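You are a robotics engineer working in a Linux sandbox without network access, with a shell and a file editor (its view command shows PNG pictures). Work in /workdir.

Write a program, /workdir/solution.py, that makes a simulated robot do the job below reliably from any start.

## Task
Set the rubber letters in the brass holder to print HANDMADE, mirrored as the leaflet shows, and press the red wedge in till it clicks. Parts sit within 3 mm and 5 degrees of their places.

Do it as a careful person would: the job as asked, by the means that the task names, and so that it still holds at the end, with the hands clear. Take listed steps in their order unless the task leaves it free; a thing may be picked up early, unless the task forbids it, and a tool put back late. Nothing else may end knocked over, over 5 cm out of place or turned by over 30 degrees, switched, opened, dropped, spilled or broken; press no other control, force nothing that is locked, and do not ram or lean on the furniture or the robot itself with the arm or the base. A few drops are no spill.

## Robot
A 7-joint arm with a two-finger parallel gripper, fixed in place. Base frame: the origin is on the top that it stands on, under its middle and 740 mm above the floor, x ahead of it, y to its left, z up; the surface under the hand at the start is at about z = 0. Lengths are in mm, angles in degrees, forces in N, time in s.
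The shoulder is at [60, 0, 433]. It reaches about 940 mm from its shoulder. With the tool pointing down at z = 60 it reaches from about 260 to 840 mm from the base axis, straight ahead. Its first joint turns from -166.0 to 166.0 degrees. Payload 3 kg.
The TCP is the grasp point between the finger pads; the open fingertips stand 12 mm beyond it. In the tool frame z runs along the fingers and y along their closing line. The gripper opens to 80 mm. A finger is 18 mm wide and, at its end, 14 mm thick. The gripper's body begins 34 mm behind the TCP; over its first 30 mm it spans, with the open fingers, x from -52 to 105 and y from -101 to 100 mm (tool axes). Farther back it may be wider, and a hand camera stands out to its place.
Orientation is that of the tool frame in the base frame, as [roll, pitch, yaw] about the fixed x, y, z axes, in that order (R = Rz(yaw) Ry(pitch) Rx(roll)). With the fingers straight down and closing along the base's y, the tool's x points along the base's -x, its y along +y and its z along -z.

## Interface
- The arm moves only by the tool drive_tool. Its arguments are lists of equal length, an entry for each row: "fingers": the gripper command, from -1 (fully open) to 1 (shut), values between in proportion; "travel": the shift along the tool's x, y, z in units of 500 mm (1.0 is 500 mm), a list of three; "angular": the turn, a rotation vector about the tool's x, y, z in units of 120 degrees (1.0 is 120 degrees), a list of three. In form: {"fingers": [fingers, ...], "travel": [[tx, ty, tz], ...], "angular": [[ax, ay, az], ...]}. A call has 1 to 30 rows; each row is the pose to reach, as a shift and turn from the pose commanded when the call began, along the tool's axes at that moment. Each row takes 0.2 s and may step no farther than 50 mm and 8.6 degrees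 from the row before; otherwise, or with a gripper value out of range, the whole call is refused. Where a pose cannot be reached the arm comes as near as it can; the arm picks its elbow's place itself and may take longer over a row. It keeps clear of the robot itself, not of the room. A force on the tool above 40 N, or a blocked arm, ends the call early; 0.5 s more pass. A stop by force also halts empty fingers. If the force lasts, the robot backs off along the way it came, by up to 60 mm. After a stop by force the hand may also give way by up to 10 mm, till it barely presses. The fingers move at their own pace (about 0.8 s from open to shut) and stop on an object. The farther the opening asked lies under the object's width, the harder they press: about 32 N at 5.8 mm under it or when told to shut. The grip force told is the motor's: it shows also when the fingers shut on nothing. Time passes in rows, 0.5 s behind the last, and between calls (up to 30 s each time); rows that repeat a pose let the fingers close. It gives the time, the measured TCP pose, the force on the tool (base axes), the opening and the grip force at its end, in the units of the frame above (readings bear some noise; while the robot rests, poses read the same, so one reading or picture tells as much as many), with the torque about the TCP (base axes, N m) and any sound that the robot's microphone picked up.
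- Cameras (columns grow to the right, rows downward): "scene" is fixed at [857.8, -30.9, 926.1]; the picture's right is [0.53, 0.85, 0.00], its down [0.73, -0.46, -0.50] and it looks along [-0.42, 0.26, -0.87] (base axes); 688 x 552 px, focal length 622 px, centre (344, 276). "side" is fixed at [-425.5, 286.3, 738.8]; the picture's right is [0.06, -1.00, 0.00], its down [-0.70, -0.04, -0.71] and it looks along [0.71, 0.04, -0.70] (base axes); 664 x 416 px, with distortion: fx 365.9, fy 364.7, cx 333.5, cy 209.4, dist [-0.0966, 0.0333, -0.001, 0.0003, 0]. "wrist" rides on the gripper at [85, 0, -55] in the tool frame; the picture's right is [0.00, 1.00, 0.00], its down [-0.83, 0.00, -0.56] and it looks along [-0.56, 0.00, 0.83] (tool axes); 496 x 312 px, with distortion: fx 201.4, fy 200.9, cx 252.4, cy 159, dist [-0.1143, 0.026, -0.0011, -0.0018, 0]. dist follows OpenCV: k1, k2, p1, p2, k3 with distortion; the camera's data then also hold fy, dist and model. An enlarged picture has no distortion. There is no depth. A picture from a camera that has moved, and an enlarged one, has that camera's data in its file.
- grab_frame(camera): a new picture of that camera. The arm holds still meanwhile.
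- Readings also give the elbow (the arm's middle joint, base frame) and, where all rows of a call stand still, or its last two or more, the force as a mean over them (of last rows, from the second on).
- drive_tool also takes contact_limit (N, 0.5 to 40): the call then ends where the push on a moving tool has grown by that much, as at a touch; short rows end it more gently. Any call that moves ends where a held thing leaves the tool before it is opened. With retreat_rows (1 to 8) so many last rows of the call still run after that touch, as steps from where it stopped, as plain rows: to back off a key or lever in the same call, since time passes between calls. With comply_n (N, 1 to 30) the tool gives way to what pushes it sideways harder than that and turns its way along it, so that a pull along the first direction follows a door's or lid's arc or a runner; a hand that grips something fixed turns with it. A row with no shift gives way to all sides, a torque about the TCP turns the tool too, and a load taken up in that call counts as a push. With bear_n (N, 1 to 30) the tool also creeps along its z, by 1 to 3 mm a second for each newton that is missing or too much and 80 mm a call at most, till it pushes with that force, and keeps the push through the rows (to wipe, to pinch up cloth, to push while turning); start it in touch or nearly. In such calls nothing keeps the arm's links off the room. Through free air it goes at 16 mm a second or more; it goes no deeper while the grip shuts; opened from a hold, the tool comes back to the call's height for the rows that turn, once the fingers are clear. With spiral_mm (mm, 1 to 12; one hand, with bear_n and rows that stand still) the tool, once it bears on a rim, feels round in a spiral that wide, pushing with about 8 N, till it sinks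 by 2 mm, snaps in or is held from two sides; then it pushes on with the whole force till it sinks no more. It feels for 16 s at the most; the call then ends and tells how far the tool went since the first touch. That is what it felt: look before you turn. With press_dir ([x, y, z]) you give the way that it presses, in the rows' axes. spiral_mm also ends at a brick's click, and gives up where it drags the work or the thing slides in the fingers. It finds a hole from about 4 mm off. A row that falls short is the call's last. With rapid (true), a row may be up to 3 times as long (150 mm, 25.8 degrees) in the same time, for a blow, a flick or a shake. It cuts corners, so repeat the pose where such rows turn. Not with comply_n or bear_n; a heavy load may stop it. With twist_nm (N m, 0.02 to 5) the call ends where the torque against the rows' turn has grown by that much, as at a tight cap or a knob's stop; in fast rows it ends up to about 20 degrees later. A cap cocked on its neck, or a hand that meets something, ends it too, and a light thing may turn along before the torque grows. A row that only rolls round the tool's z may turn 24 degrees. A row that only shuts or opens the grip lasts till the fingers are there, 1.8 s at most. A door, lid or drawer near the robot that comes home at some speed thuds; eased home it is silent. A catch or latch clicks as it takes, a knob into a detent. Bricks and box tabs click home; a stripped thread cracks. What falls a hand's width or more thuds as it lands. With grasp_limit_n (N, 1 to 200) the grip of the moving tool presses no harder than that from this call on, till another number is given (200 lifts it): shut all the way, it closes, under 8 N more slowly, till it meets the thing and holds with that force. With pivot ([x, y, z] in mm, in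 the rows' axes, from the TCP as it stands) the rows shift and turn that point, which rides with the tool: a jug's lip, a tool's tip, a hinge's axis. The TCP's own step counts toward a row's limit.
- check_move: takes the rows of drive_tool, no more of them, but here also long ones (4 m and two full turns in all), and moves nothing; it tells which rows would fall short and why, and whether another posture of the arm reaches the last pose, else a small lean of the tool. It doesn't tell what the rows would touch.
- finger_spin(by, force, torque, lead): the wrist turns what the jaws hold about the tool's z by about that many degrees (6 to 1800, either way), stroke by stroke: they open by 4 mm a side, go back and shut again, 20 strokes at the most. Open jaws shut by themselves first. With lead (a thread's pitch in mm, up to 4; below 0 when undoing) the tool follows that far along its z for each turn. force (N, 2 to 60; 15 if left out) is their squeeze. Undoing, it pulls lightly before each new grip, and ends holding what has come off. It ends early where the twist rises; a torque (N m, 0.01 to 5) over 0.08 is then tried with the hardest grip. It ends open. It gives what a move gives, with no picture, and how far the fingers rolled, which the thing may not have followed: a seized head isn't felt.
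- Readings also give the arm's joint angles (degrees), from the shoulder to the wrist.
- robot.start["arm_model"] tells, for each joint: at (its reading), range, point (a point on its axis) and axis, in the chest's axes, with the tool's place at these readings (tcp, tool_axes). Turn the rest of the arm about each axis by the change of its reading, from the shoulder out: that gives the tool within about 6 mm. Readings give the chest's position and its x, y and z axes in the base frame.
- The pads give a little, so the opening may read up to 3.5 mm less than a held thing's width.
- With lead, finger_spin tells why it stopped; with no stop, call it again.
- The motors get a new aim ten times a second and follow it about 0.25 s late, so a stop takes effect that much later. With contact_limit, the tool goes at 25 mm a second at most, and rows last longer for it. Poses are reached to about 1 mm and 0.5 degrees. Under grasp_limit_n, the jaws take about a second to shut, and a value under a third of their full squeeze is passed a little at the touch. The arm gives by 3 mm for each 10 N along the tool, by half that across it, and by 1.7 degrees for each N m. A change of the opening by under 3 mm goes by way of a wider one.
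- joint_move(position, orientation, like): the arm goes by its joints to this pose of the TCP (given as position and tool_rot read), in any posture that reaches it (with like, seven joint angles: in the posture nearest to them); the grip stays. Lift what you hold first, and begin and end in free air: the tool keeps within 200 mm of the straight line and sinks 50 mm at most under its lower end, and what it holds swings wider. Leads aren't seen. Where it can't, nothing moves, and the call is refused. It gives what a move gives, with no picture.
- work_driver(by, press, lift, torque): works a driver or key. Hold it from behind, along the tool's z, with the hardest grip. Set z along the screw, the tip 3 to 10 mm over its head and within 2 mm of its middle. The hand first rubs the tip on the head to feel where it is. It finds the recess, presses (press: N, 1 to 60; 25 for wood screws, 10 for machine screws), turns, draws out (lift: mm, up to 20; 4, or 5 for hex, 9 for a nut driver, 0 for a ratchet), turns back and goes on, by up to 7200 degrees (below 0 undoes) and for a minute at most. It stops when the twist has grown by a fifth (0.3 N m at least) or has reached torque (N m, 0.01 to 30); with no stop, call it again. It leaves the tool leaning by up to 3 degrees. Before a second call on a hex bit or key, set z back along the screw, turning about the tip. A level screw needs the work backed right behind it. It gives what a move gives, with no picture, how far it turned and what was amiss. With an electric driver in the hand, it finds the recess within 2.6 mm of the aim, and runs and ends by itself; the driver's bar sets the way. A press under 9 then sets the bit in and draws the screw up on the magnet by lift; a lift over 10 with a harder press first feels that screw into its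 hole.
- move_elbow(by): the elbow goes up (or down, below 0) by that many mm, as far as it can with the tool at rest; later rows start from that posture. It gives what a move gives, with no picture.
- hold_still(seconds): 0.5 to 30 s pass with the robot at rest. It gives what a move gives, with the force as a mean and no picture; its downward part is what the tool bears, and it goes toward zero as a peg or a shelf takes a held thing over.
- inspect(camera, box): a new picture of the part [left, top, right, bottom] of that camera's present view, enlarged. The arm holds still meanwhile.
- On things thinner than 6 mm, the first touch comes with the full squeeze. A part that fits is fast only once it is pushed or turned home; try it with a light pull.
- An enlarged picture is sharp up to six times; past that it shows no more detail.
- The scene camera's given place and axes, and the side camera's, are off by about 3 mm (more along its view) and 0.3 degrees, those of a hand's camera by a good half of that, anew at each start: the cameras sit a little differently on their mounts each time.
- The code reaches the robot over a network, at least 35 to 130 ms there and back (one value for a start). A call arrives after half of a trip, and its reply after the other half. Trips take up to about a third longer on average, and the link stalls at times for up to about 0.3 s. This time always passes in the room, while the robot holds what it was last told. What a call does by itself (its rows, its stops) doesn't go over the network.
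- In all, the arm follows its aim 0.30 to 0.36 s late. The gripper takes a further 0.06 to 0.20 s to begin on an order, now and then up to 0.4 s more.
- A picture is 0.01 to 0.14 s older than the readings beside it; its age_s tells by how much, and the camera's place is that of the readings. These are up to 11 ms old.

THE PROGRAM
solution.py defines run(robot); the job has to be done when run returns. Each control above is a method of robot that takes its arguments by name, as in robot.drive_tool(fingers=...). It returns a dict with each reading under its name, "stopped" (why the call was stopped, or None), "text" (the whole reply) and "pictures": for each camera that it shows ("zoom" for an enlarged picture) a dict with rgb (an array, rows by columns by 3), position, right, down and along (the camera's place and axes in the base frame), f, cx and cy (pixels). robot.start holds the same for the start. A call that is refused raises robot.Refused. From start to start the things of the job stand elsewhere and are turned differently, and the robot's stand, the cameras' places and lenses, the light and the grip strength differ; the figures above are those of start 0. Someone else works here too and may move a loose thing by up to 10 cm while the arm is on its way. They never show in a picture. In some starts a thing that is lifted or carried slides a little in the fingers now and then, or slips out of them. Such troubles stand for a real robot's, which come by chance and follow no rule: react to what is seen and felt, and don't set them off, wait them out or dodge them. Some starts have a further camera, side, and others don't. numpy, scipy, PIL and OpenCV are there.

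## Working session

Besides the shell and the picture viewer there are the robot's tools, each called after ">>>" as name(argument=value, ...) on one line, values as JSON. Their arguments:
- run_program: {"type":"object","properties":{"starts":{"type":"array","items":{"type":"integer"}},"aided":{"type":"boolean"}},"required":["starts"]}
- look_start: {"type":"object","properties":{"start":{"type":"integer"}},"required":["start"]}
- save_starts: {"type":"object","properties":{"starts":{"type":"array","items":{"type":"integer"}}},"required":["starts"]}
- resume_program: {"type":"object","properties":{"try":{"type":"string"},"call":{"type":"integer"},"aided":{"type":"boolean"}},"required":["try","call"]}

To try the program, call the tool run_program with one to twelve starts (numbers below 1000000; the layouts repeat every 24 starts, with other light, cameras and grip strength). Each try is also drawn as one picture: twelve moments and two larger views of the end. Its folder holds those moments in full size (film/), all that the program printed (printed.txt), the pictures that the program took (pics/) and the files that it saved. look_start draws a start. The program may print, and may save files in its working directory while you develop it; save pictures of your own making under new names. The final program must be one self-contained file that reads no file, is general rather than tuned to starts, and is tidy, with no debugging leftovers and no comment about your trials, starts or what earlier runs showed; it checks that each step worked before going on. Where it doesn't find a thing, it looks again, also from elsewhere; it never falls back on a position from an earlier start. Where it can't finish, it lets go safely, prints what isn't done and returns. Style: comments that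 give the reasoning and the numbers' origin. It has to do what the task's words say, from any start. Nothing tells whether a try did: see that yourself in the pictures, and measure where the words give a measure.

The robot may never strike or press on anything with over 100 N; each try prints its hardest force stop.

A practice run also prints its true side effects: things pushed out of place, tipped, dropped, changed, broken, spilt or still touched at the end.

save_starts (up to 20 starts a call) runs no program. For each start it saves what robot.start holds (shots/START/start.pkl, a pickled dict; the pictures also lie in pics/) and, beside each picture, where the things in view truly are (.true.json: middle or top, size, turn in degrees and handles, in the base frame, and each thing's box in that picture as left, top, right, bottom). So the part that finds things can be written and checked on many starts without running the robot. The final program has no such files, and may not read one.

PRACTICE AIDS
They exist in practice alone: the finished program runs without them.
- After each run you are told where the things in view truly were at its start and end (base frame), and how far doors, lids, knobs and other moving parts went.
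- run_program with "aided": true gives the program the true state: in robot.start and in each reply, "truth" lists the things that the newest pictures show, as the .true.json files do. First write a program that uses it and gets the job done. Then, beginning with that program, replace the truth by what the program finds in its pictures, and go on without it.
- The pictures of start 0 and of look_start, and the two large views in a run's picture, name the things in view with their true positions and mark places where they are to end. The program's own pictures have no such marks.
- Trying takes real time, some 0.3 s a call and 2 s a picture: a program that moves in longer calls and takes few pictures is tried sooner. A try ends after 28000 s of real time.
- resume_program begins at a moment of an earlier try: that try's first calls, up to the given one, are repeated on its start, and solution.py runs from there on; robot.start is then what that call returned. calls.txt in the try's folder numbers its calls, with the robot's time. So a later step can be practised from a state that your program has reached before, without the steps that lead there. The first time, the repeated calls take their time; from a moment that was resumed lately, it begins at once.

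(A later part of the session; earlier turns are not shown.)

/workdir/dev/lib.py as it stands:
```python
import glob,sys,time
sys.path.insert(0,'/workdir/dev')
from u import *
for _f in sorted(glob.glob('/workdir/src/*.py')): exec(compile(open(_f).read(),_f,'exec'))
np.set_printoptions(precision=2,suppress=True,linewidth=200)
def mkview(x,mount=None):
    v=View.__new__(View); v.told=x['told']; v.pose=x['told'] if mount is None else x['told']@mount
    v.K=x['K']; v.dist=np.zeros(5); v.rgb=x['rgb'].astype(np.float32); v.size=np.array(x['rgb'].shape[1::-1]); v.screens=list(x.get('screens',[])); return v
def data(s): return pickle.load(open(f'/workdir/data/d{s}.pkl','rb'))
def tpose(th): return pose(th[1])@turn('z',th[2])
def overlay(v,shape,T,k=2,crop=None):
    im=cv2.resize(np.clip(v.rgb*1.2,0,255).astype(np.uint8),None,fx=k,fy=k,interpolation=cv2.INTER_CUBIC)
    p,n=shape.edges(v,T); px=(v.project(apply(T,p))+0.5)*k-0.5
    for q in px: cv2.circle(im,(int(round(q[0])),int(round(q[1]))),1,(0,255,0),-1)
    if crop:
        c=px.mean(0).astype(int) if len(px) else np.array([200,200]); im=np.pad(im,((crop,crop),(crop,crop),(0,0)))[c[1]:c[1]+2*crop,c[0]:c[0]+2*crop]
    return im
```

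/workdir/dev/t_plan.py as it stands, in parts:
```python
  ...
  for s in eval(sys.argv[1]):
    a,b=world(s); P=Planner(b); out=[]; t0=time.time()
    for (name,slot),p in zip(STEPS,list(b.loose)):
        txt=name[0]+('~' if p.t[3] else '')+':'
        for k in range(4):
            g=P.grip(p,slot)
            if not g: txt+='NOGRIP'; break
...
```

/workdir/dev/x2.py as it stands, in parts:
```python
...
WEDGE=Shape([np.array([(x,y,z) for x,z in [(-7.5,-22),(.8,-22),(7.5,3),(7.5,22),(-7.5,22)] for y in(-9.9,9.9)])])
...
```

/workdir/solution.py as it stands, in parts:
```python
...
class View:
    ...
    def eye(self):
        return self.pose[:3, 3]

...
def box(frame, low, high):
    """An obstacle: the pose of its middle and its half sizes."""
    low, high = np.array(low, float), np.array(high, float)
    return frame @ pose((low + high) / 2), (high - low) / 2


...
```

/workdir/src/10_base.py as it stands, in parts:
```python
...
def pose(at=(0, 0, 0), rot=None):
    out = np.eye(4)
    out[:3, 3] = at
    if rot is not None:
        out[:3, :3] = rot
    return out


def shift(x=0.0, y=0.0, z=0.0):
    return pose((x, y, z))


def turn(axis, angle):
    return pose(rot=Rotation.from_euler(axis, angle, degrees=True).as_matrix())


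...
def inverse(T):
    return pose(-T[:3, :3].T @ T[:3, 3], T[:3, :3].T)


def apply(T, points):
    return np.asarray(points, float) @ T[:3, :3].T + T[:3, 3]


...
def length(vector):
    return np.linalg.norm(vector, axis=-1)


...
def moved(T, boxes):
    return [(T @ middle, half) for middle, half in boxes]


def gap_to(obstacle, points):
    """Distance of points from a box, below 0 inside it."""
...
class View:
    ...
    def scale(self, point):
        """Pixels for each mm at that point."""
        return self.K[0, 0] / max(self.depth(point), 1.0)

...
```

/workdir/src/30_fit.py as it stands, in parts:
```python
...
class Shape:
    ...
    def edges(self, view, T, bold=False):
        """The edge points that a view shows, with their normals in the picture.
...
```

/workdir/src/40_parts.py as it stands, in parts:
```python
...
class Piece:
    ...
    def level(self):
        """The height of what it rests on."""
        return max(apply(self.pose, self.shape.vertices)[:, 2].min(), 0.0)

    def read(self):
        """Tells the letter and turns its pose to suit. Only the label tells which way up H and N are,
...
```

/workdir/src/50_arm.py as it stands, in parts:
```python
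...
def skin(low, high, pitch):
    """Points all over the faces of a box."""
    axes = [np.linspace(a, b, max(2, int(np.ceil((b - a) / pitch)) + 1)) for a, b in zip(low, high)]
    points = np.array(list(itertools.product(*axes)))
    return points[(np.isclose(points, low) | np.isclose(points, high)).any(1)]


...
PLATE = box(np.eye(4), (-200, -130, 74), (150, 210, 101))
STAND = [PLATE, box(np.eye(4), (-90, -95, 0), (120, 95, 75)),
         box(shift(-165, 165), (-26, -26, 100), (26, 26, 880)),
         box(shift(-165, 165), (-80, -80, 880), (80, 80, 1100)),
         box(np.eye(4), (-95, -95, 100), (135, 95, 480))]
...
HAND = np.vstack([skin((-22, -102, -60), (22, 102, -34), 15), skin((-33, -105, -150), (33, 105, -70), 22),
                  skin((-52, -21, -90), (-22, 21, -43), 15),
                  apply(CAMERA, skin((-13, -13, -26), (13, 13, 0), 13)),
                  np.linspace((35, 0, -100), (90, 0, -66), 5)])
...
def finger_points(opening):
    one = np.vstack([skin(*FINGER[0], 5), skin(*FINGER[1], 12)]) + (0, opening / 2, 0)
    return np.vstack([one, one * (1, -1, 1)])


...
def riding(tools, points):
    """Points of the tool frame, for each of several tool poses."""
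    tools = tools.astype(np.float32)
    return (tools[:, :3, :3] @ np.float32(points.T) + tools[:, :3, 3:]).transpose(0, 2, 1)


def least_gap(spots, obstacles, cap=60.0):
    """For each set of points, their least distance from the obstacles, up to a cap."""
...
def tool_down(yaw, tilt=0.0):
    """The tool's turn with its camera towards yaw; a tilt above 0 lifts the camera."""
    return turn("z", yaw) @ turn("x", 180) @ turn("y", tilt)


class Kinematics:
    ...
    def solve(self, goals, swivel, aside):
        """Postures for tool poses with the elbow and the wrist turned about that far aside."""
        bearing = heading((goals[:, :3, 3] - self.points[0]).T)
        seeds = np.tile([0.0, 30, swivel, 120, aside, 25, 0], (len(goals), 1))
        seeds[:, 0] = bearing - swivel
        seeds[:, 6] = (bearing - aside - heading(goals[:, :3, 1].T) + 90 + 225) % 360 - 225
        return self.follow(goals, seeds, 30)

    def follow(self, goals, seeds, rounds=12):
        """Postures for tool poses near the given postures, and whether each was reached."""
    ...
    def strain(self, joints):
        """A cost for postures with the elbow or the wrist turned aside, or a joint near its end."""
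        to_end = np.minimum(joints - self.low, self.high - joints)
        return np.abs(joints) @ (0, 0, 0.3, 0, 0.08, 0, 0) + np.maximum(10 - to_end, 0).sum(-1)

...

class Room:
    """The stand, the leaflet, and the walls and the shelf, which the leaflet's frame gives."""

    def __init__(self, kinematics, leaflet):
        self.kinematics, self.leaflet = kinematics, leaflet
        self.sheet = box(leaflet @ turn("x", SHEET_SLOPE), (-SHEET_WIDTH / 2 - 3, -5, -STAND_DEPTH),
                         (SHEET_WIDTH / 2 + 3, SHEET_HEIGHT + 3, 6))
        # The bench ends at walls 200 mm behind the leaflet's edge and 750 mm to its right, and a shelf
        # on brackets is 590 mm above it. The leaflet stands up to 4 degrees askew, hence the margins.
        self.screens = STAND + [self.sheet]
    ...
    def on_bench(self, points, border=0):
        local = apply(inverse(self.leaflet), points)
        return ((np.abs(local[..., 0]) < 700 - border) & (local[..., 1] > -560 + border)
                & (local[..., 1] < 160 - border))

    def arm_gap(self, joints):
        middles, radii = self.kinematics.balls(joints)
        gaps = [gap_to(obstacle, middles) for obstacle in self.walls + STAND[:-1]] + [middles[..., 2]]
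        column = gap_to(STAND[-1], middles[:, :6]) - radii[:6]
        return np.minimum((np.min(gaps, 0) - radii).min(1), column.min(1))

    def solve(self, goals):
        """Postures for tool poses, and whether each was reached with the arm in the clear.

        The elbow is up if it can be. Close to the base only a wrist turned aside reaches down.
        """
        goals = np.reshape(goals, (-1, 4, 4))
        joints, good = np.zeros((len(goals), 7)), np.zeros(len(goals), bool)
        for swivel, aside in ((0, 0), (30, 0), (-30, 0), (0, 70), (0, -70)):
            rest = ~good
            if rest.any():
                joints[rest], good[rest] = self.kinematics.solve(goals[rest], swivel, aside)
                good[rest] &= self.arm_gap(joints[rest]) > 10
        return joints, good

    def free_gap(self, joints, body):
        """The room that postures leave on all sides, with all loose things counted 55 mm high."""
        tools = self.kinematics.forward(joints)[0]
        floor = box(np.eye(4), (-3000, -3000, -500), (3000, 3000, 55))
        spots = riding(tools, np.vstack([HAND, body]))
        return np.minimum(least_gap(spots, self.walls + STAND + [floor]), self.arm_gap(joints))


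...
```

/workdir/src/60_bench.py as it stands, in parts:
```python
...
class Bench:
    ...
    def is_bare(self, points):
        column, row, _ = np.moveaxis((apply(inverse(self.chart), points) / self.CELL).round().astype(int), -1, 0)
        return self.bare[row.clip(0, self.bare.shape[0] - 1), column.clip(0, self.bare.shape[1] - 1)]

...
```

View /workdir/runs/010_start14/pics/000_scene.png

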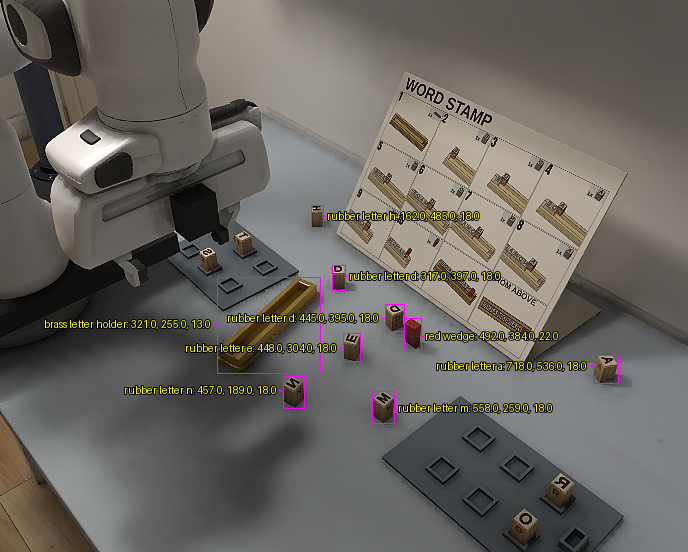

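```bash
cd /workdir; cat > src/70_plan.py <<'E'

# ---------------------------------------------------------------------------------------------
# Choosing grips and places
# ---------------------------------------------------------------------------------------------

PAD = np.mgrid[-8:9:2.0, 0:1, -7:12:2.0].reshape(3, -1).T  # the pad's face, in cells of 4 mm2
PLAY = 12  # the fingers open by this much more than a piece is wide
LOW, HIGH = 28, 72  # the fingers are clear of a piece 28 mm back; at 72 mm all is clear of the parts

# How the closing line may be turned from square to a piece, about the upright and out of the level.
# A lean of 29 degrees reaches the farthest before the hand's end comes down on the bench.
SQUARE = [(0, 0)]
SKEWED = [(skew, 0) for skew in (15, -15, 30, -30, 45)]
LEANING = list(itertools.product((0, 15, -15), (15, -15, 29, -29)))

# A way leads from a pose into free air: shifts from that pose, and the posture at the last of them.
Way = collections.namedtuple("Way", "shifts joints")
Grip = collections.namedtuple("Grip", "held width way askew")
Place = collections.namedtuple("Place", "pose way in_slot")


def grips(shape, T, turns=SQUARE):
    """Ways to hold a piece, for each closing line: its width, and tool poses with tilts and costs.

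    The fingers close across two faces, or askew to them, and the hand tilts about the closing line.
    """
    faces, axes = ConvexHull(shape.vertices).equations, np.vstack([np.eye(3), -np.eye(3)])
    for across in axes[np.abs(axes @ T[2, :3]) < 0.6]:
        down = min(axes[axes @ across == 0], key=lambda axis: axis @ T[2, :3])
        square = pose(rot=np.c_[np.cross(across, down), across, down])
        half = np.abs(square[:3, :3].T @ shape.half)
        offsets = [(u, 0, w - half[2]) for u in (0, 2, -2, 4, -4, 6, -6, 9, -9, 12, -12, 15, -15)
                   for w in range(-7, 8, 2) if abs(u) < half[0]]
        tilts = np.repeat([-40, -30, -20, -10, 0, 10, 20, 30, 40, 45, 50], len(offsets))
        tools = np.tile(np.eye(4), (len(tilts), 1, 1))
        tools[:, :3, :3] = Rotation.from_rotvec(np.outer(tilts, (0, 1, 0)), degrees=True).as_matrix()
        tools[:, :3, 3] = np.resize(offsets, (len(tilts), 3))
        sides = shape.vertices @ across
        pads = [riding(square @ tools, PAD + (0, y, 0)) for y in (sides.min() + 0.5, sides.max() - 0.5)]
        area = 4.0 * np.all([(faces[:, :3] @ pad.transpose(0, 2, 1) + faces[:, 3:]).max(1) < 0 for pad in pads], 0).sum(1)
        # The hand's body and its camera must not touch the piece either.
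        good = (area > 60) & (least_gap(riding(square @ tools, HAND[HAND[:, 2] > -61]),
                                        [(np.eye(4), shape.half)], 8.0) > 6)
        costs = 4000 / np.maximum(area, 1) + 0.2 * np.abs(tilts) + 0.2 * np.abs(tools[:, 0, 3])
        for skew, lean in turns:
            frame = square @ turn("z", skew) @ turn("x", lean)
            # A lean lifts one finger, which still has to reach over the piece's edge.
            keep = good & (area > 6 * abs(lean))
            yield (2 * np.abs(frame[:3, 1]) @ shape.half, T @ frame @ tools[keep], tilts[keep],
                   costs[keep] + 0.3 * (abs(skew) + abs(lean)))


def resting(shape, rest, at=np.zeros(3), yaw=0.0):
    """The pose of a shape that rests on the bench."""
    return pose(at * (1, 1, 0) - UP * apply(rest, shape.vertices)[:, 2].min()) @ turn("z", yaw) @ rest


def rests_for(piece):
    """The rests to set a piece down in: upright if the grip allows; else lying, for another go.

    The wedge stands on a narrow tip and falls over at 4 degrees to its slope, but only at 15 to
    its flat side, so it is set down leaning that way.
    """
    if piece.shape is WEDGE:
        return turn("y", -4), [rest for rest, _ in RESTS[WEDGE] if abs(rest[2, 2]) < 0.9]
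    return np.eye(4), [turn("y", 90) @ turn("z", roll) for roll in range(0, 360, 90)]


class Planner:
    """Weighs grips and places by how much room they leave. All costs are on one scale."""

    def __init__(self, bench):
        self.bench, self.arm, self.room = bench, bench.arm, bench.room
        self.kinematics = self.arm.kinematics

    def crowding(self, tools, openings, obstacles=None, level=0.0, least=1.5):
        """A cost for each tool pose for being near things; infinite under the least gap.

        Where the bench isn't known to be bare there may be a board, with rims up to 18 mm. With no
        obstacles given, the pose is weighed as if on an endless bare bench.
        """
        tools = np.reshape(tools, (-1, 4, 4))
        fingers = riding(tools, np.vstack([finger_points(opening) for opening in openings]))
        hand = riding(tools, HAND)
        heights, things = hand[..., 2].copy(), []
        if obstacles is not None:
            low = heights < 40
            heights[low] -= 18 * ~self.bench.is_bare(hand[low])
            things = obstacles + STAND + self.room.walls
        finger_gap = np.minimum(least_gap(fingers, things, 15.0), fingers[..., 2].min(1) - level)
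        # The hand's points are far enough apart for a corner to reach 3 mm between them.
        hand_gap = np.minimum(least_gap(hand, things, 40.0) - 3, heights.min(1))
        free = (finger_gap > least) & (hand_gap > least)
        return np.where(free, 20 / np.maximum(finger_gap, 0.1) + 60 / np.maximum(hand_gap, 0.1), np.inf)

    def way_out(self, tool, joints, width, obstacles, load, firsts=3):
        """A way from a tool pose into free air, both with open fingers and with the load; or None.

        It is straight up if it can be; next to the plate it first leads back and away from that.
        """
        spots = apply(load[0], skin(-load[1], load[1], 7))
        lowest = apply(tool, np.vstack([HAND, finger_points(width), spots]))[:, 2].min()
        across, back, at = tool[:3, 1], -tool[:3, 2], tool[:3, 3] * (1, 1, 0) + 90 * UP
        away = np.array([gap_to(PLATE, at + step) - gap_to(PLATE, at - step) for step in np.eye(3)]) * (1, 1, 0)
        for first, aside in itertools.product((UP, back, back * (1, 1, 0) + 0.2 * UP)[:firsts], (0, 50, 100)):
            first = first - across * (first @ across)
            shifts = [LOW * first / length(first)]
            shifts += [shifts[0] + aside * away / (length(away) + 1e-9)] * (aside > 0)
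            shifts += [shifts[-1] + UP * max(HIGH - lowest - shifts[-1][2], 15)]
            line = np.vstack([np.linspace(a, b, 6) for a, b in zip([np.zeros(3)] + shifts, shifts)])
            tools = np.array([pose(step) @ tool for step in line])
            if (np.isinf(self.crowding(tools, [width + PLAY], obstacles + moved(tool, [load]), least=0.2)).any()
                    or least_gap(riding(tools, spots), obstacles + STAND + self.room.walls)[1:].min() < -2.5):
                continue
            postures, reached = self.kinematics.follow(tools, joints, 20)
            if (reached.all() and np.abs(np.diff(postures, axis=0)).max() < 20
                    and self.room.arm_gap(postures).min() > 5):
                return Way(shifts, postures[-1])
        return None

    def slot_place(self, piece, held, width, slot, least):
        """The slot as a place for a piece held so, or None. It is entered from straight above."""
        target, obstacles = self.bench.holder @ slot, self.bench.obstacles(piece)
        tool = target @ inverse(held)
        if abs(held[1, 1]) < 0.98 or np.isinf(self.crowding(tool, [width, width + PLAY], obstacles, least=least)[0]):
            return None
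        for joints in self.room.postures(tool):
            way = self.way_out(tool, joints, width, obstacles, (held, piece.shape.half), firsts=1)
            if way:
                return Place(target, way, True)
        return None

    def spots(self, piece):
        """Bare spots where the hand can work from all sides: roomy ones on the piece's way first."""
        room = cv2.distanceTransform(self.bench.bare.astype(np.uint8), cv2.DIST_L2, 5)[::7, ::7] * self.bench.CELL
        spots, room = self.bench.cells[::7, ::7][room > 20], room[room > 20]
        reach = length((spots - self.kinematics.points[0])[:, :2])
        good = (reach > 360) & (reach < 740) & self.room.on_bench(spots, 60)
        good &= least_gap(spots[:, None] + 10 * UP, self.bench.obstacles(piece), 100.0) > 55
        good &= least_gap(spots[:, None] + 90 * UP, STAND + self.room.walls, 200.0) > 135
        costs = length(spots - piece.centre) + length(spots - self.bench.holder[:3, 3]) - 2 * room.clip(0, 60)
        return spots[good][np.argsort(costs[good])][:90]

    def next_grips(self, piece, rest):
        """The grip that stands a piece up from a lying rest where nothing is in the way, if any."""
        lying, upright = resting(piece.shape, rest), resting(piece.shape, rests_for(piece)[0])
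        options = []
        for width, tools, _, costs in grips(piece.shape, lying) if abs(rest[2, 2]) < 0.7 else []:
            costs = costs + self.crowding(tools, [width]) + self.crowding(upright @ inverse(lying) @ tools, [width])
            options += [(cost, inverse(tool) @ lying) for cost, tool in zip(costs, tools) if np.isfinite(cost)]
        return [held for _, held in sorted(options, key=lambda entry: entry[0])[:1]]

    def bench_place(self, piece, held, width, rest, joints, least):
        """A bare spot to set a piece down in a rest, with room to take it up again; or None."""
        if np.isinf(self.crowding(resting(piece.shape, rest) @ inverse(held), [width], least=least)[0]):
            return None
        spots, obstacles = self.spots(piece), self.bench.obstacles(piece)
        helds = self.next_grips(piece, rest) + [held]
        for first in range(0, len(spots), 15):
            targets = np.array([resting(piece.shape, rest, at, yaw)
                                for at in spots[first:first + 15] for yaw in range(0, 360, 24)])
            costs = sum(self.crowding(targets @ inverse(each), [width + PLAY], obstacles, least=least) for each in helds)
            for each in helds:
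                targets, costs = targets[np.isfinite(costs)], costs[np.isfinite(costs)]
                postures, reached = self.room.solve(targets @ inverse(each))
                costs = np.where(reached, costs + self.kinematics.strain(postures), np.inf)
            costs += 0.1 * length(postures - joints)
            for i in [i for i in np.argsort(costs) if reached[i]][:5]:
                way = self.way_out(targets[i] @ inverse(held), postures[i], width, obstacles, (held, piece.shape.half))
                if way:
                    return Place(targets[i], way, False)
        return None

    def place(self, piece, grip, slot):
        """Where the piece in the hand goes: to its slot, or else down on the bench; None if nowhere."""
        upright, lying = rests_for(piece)
        place = slot is not None and not grip.askew and self.slot_place(piece, grip.held, grip.width, slot, 0.2)
        lying.sort(key=lambda rest: -rest[2, :3] @ piece.pose[2, :3])
        for rest in [upright] + lying + [pose(rot=piece.pose[:3, :3])]:
            place = place or self.bench_place(piece, grip.held, grip.width, rest, self.arm.joints, 0.5)
        return place or None

    def grip(self, piece, slot):
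        """The best grip for the farthest aim that a piece can be taken to in one go, or None."""
        obstacles = self.bench.obstacles(piece)
        (upright, lying), present = rests_for(piece), pose(rot=piece.pose[:3, :3])
        aims = [[None]] * (slot is not None) + [[upright], lying, [present]]
        for turns in (SQUARE, SKEWED, LEANING):
            lines = []
            for width, tools, tilts, costs in grips(piece.shape, piece.pose, turns):
                costs = costs + self.crowding(tools, [width, width + PLAY], obstacles, piece.level)
                # At the end of the reach every millimetre towards the shoulder counts.
                costs += 2 * np.maximum(length(tools[:, :3, 3] - self.kinematics.points[0]) - 900, 0)
                free = np.isfinite(costs)
                if free.any():
                    lines.append((width, tools[free], tilts[free], costs[free]))
            for rests in aims if turns is SQUARE else [[present]]:
                grip = self.grip_for(piece, lines, rests, slot, turns is not SQUARE)
                if grip:
                    return grip
        return None

    def grip_for(self, piece, lines, rests, slot, askew):
        """The best of these grips that also fits at one of the rests; no rest stands for the slot."""
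        obstacles, options = self.bench.obstacles(piece), []
        for (width, tools, tilts, costs), rest in itertools.product(lines, rests):
            target = self.bench.holder @ slot if rest is None else resting(piece.shape, rest)
            ends = target @ inverse(piece.pose) @ tools
            if abs(ends[0, 2, 1]) > 0.6 or (rest is None and abs(ends[0, :3, 1] @ target[:3, 1]) < 0.98):
                continue
            costs = costs + self.crowding(ends, [width, width + PLAY], obstacles if rest is None else None)
            for tilt in np.unique(tilts[np.isfinite(costs)]):
                i = np.argmin(np.where(tilts == tilt, costs, np.inf))
                options.append((costs[i], width, tools[i], ends[i], rest))
        if not options:
            return None
        costs, _, tools, ends, _ = zip(*options)
        postures, reached = self.room.solve(tools)
        costs = costs + self.kinematics.strain(postures) + 0.02 * length(postures - self.arm.joints)
        if rests[0] is None:
            finals, there = self.room.solve(ends)
            costs, reached = costs + self.kinematics.strain(finals), reached & there
        for i in [i for i in np.argsort(costs) if reached[i]][:12]:
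            _, width, tool, _, rest = options[i]
            held = inverse(tool) @ piece.pose
            way = self.way_out(tool, postures[i], width, obstacles, (held, piece.shape.half))
            if way and (self.slot_place(piece, held, width, slot, 1.5) if rest is None else
                        self.bench_place(piece, held, width, rest, way.joints, 1.5)):
                return Grip(held, width, way, askew)
        return None

    def slots_roomy(self, holder):
        """Whether the stand, the walls and the arm's reach leave the hand 5 mm at each empty slot."""
        slots = [slot for _, slot in STEPS[len(self.bench.placed):]]
        tools = np.array([holder @ slot @ shift(z=14) @ tool_down(yaw, tilt)
                          for slot in slots for yaw in (0, 180) for tilt in (-15, 0, 15, 30)])
        good = np.isfinite(self.crowding(tools, [20 + PLAY], [], least=5))
        if good.reshape(len(slots), -1).any(1).all():
            good[good] = self.room.solve(tools[good])[1]
        return good.reshape(len(slots), -1).any(1).all()

    def holder_drag(self):
        """The shortest free drag that gives all slots room: a grip on the holder's walls, and the shift."""
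        bench, holder = self.bench, self.bench.holder
        outline = apply(holder, skin((-100, -22, 5), (100, 22, 5), 8))
        footprint = box(holder, (-100, -22, 0), (100, 22, 25))
        others = [piece.box for piece in bench.loose] + STAND + self.room.walls
        tools = np.array([holder @ shift(x, 0, 24) @ tool_down(yaw, tilt)
                          for x in (0, 30, -30, 60, -60) for tilt in (0, 15) for yaw in (0, 180)])
        tools = tools[np.isfinite(self.crowding(tools, [38 + PLAY], bench.obstacles()))]
        for far, angle in itertools.product((15, 30, 45, 70, 100), range(0, 360, 30)):
            drag = apply(turn("z", angle), (far, 0, 0))
            swept = np.vstack([outline + drag * share for share in np.linspace(0, 1, 5)])
            # The chart has no bare cells right next to the holder's own edges.
            if (least_gap(swept[None], others)[0] < 5 or not bench.is_bare(swept[gap_to(footprint, swept) > 22]).all()
                    or not self.slots_roomy(pose(drag) @ holder)):
                continue
            for tool in tools[np.isfinite(self.crowding(pose(drag) @ tools, [38 + PLAY], others))]:
                for joints in self.room.postures(tool):
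                    postures, reached = self.kinematics.follow(
                        [pose(step) @ tool for step in (drag, drag + HIGH * UP, HIGH * UP)], joints, 20)
                    if reached.all():
                        return Grip(inverse(tool) @ holder, 38, Way([LOW * UP, HIGH * UP], postures[-1]), False), drag
        return None
E
python3 - <<'E'
p='/workdir/src/50_arm.py'; s=open(p).read()
a=s.index('    def solve(self, goals):\n'); b=s.index('    def free_gap(')
s=s[:a]+'''    def solve(self, goals, kinds=POSTURES):
        """Postures for tool poses, and whether each was reached with the arm in the clear."""
        goals = np.reshape(goals, (-1, 4, 4))
        joints, good = np.zeros((len(goals), 7)), np.zeros(len(goals), bool)
        for swivel, aside in kinds:
            rest = ~good
            if rest.any():
                joints[rest], good[rest] = self.kinematics.solve(goals[rest], swivel, aside)
                good[rest] &= self.arm_gap(joints[rest]) > 10
        return joints, good

    def postures(self, goal):
        """Each kind of posture that reaches a tool pose."""
        found = (self.solve(goal, [kind]) for kind in POSTURES)
        return (joints[0] for joints, good in found if good[0])

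'''+s[b:]
s=s.replace('''class Room:
''','''# How far the elbow and the wrist are turned aside. The elbow is up if it can be, and swings away
# from the post if it must. Close to the base only a wrist turned aside reaches down.
POSTURES = [(0, 0), (30, 0), (-30, 0), (0, 70), (0, -70)]


class Room:
''')
open(p,'w').write(s)
E
cd dev; python3 - <<'E'
s=open('t_plan.py').read()
s=s.replace("t0=time.time()\n","t0=time.time()\n    if not P.slots_roomy(b.holder):\n        d=P.holder_drag(); out.append('DRAG %s'%(d and d[1].round()))\n        if d: b.holder=pose(d[1])@b.holder\n")
open('t_plan.py','w').write(s)
E
export OMP_NUM_THREADS=1; (timeout 550 python3 t_plan.py "range(0,12)" > /tmp/p1.txt 2>&1 &) ; timeout 550 python3 t_plan.py "range(12,24)" > /tmp/p2.txt 2>&1; sleep 25; cat /tmp/p1.txt /tmp/p2.txt
```

```text
0 DRAG [15.  0.  0.] E:y+0 D:y+0 A:y+0 M:y-10 D~:z+10>(148)y+50 N:y+0 A:y+20 H:y-10 w:y-10 18s
1 E:y+0 D:y+0 A:y+0 M:y+0/ D:y+0 N:y+0 A:y+0 H:y+0 w:y+0 14s
2 E:x+30>(376)y+0 D:y+0 A~:y-30>(177)y+0 M:y+0 D:y+0 N:y+20/ A:y+0/ H:y-10 w:y-10 16s
3 E:y+40 D:y+0 A:y-10 M:y+0 D:y+0 N:y-10 A:y+0 H:y+50K/>(127)y+0 w~:y-20>(341)y-30 24s
4 E:y+0 D:y+0 A:y+0 M:y+0 D:y+0 N:y+0 A:y+0 H:y+0 w:y+30 13s
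5 E:y+0 D:y+0 A:y+0 M:y+0 D:y+0 N:y+0 A:y+0 H~:y-30>(141)y+0 w:x+30>(118)y+4 16s
6 E:y+0 D:y+0 A:y+0 M:y+0 D~:y+50 N~:y-30>(215)y+0 A:y+0 H:y+0 w:y+0 13s
7 E:y+0 D:y+0 A:y+0 M~:y-30>(261)y+0 D:y+0 N:y+0 A:y+0 H:y+0 w:y+0 12s
8 E:y+0 D:y+0 A:y+0 M:x+0>(136)y+0 D~:y+10>(112)y-30>(505)y+0 N:y+0 A:y+0 H:y-20 w:y+0 20s
9 E:y+0 D:y+0 A~:z-10>(275)y-30>(57)y+0 M:y+0 D:y+10 N~:y-20>(176)y-30>(116)y+0 A:y+0 H:y+0 w:x-30>(108)y-4 24s
10 E:y+40 D:y+0 A:y+0 M:y+0 D:y+20 N:y+0 A:x+50>(278)y+0 H:y+0 w:y+0 11s
11 E:y+0 D~:y-30>(256)y+0 A~:y-30>(135)y+0 M:y+0 D:y+40 N:y+30 A:y+0 H:y+0 w~:y-30 13s
12 E:y+0 D:y+0 A:y-20 M:y+20 D:y+0 N:y+0 A:y-10 H:y+0 w~:y-15>(202)y+4 14s
13 E:y+30 D:y-30K>(195)y+0 A~:y-20>(116)y-30>(40)y+0 M:y+0 D:y+0 N:y+0 A:y+0 H:y+0 w:y+0 24s
14 E:y+0 D:y+0 A:y+0K/>(178)y+0 M:y+0 D:y+0 N:y+0 A:y+0 H:x-10>(91)y+0 w:y+0 19s
15 E:y+30 D:y+0 A:y+0 M:y-20 D:y+30/ N:y+0 A:y-10 H:y+0 w:y-10 12s
16 E:y+0 D:y+0 A:y+0 M:y+0 D:y+0 N:y+0 A:y-10 H:y+20 w:y+30 12s
17 E:y+0 D:y+0 A:y+0 M~:y-30>(235)y+0 D:x+30>(219)y+0 N:y+30 A:y+0 H:y+0 w:y+0 15s
18 E:y+0 D:y+0 A~:y+50>(97)y+0 M:y+0 D:y+0 N:y+0 A:y+0 H:y+0 w:y+0 13s
19 E:y+0 D:y+0 A:y+0 M:y+0 D:y+0 N:y-20 A:y+0 H:y+0 w:y+0 11s
20 E:y+10 D:y+0 A:y+0 M:y-10 D:y-10 N:y+0 A:y+0 H:y+10/ w:y+30 11s
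21 E:y+0 D:y+0 A:y+0 M:x-20>(249)y+0 D:y+40 N:y+0 A:y+0 H:y+0 w:y+0 15s
22 E:y+0 D:y+0 A:y-30 M:y+0 D:y+0 N:y+0 A:y+0 H:y+0 w:y+0 14s
23 E:y+30K>(541)y+0 D:y+0 A:y+0 M:y+0 D:y+0 N:y+0 A:y-10 H:y+20 w:y+30 14s
```

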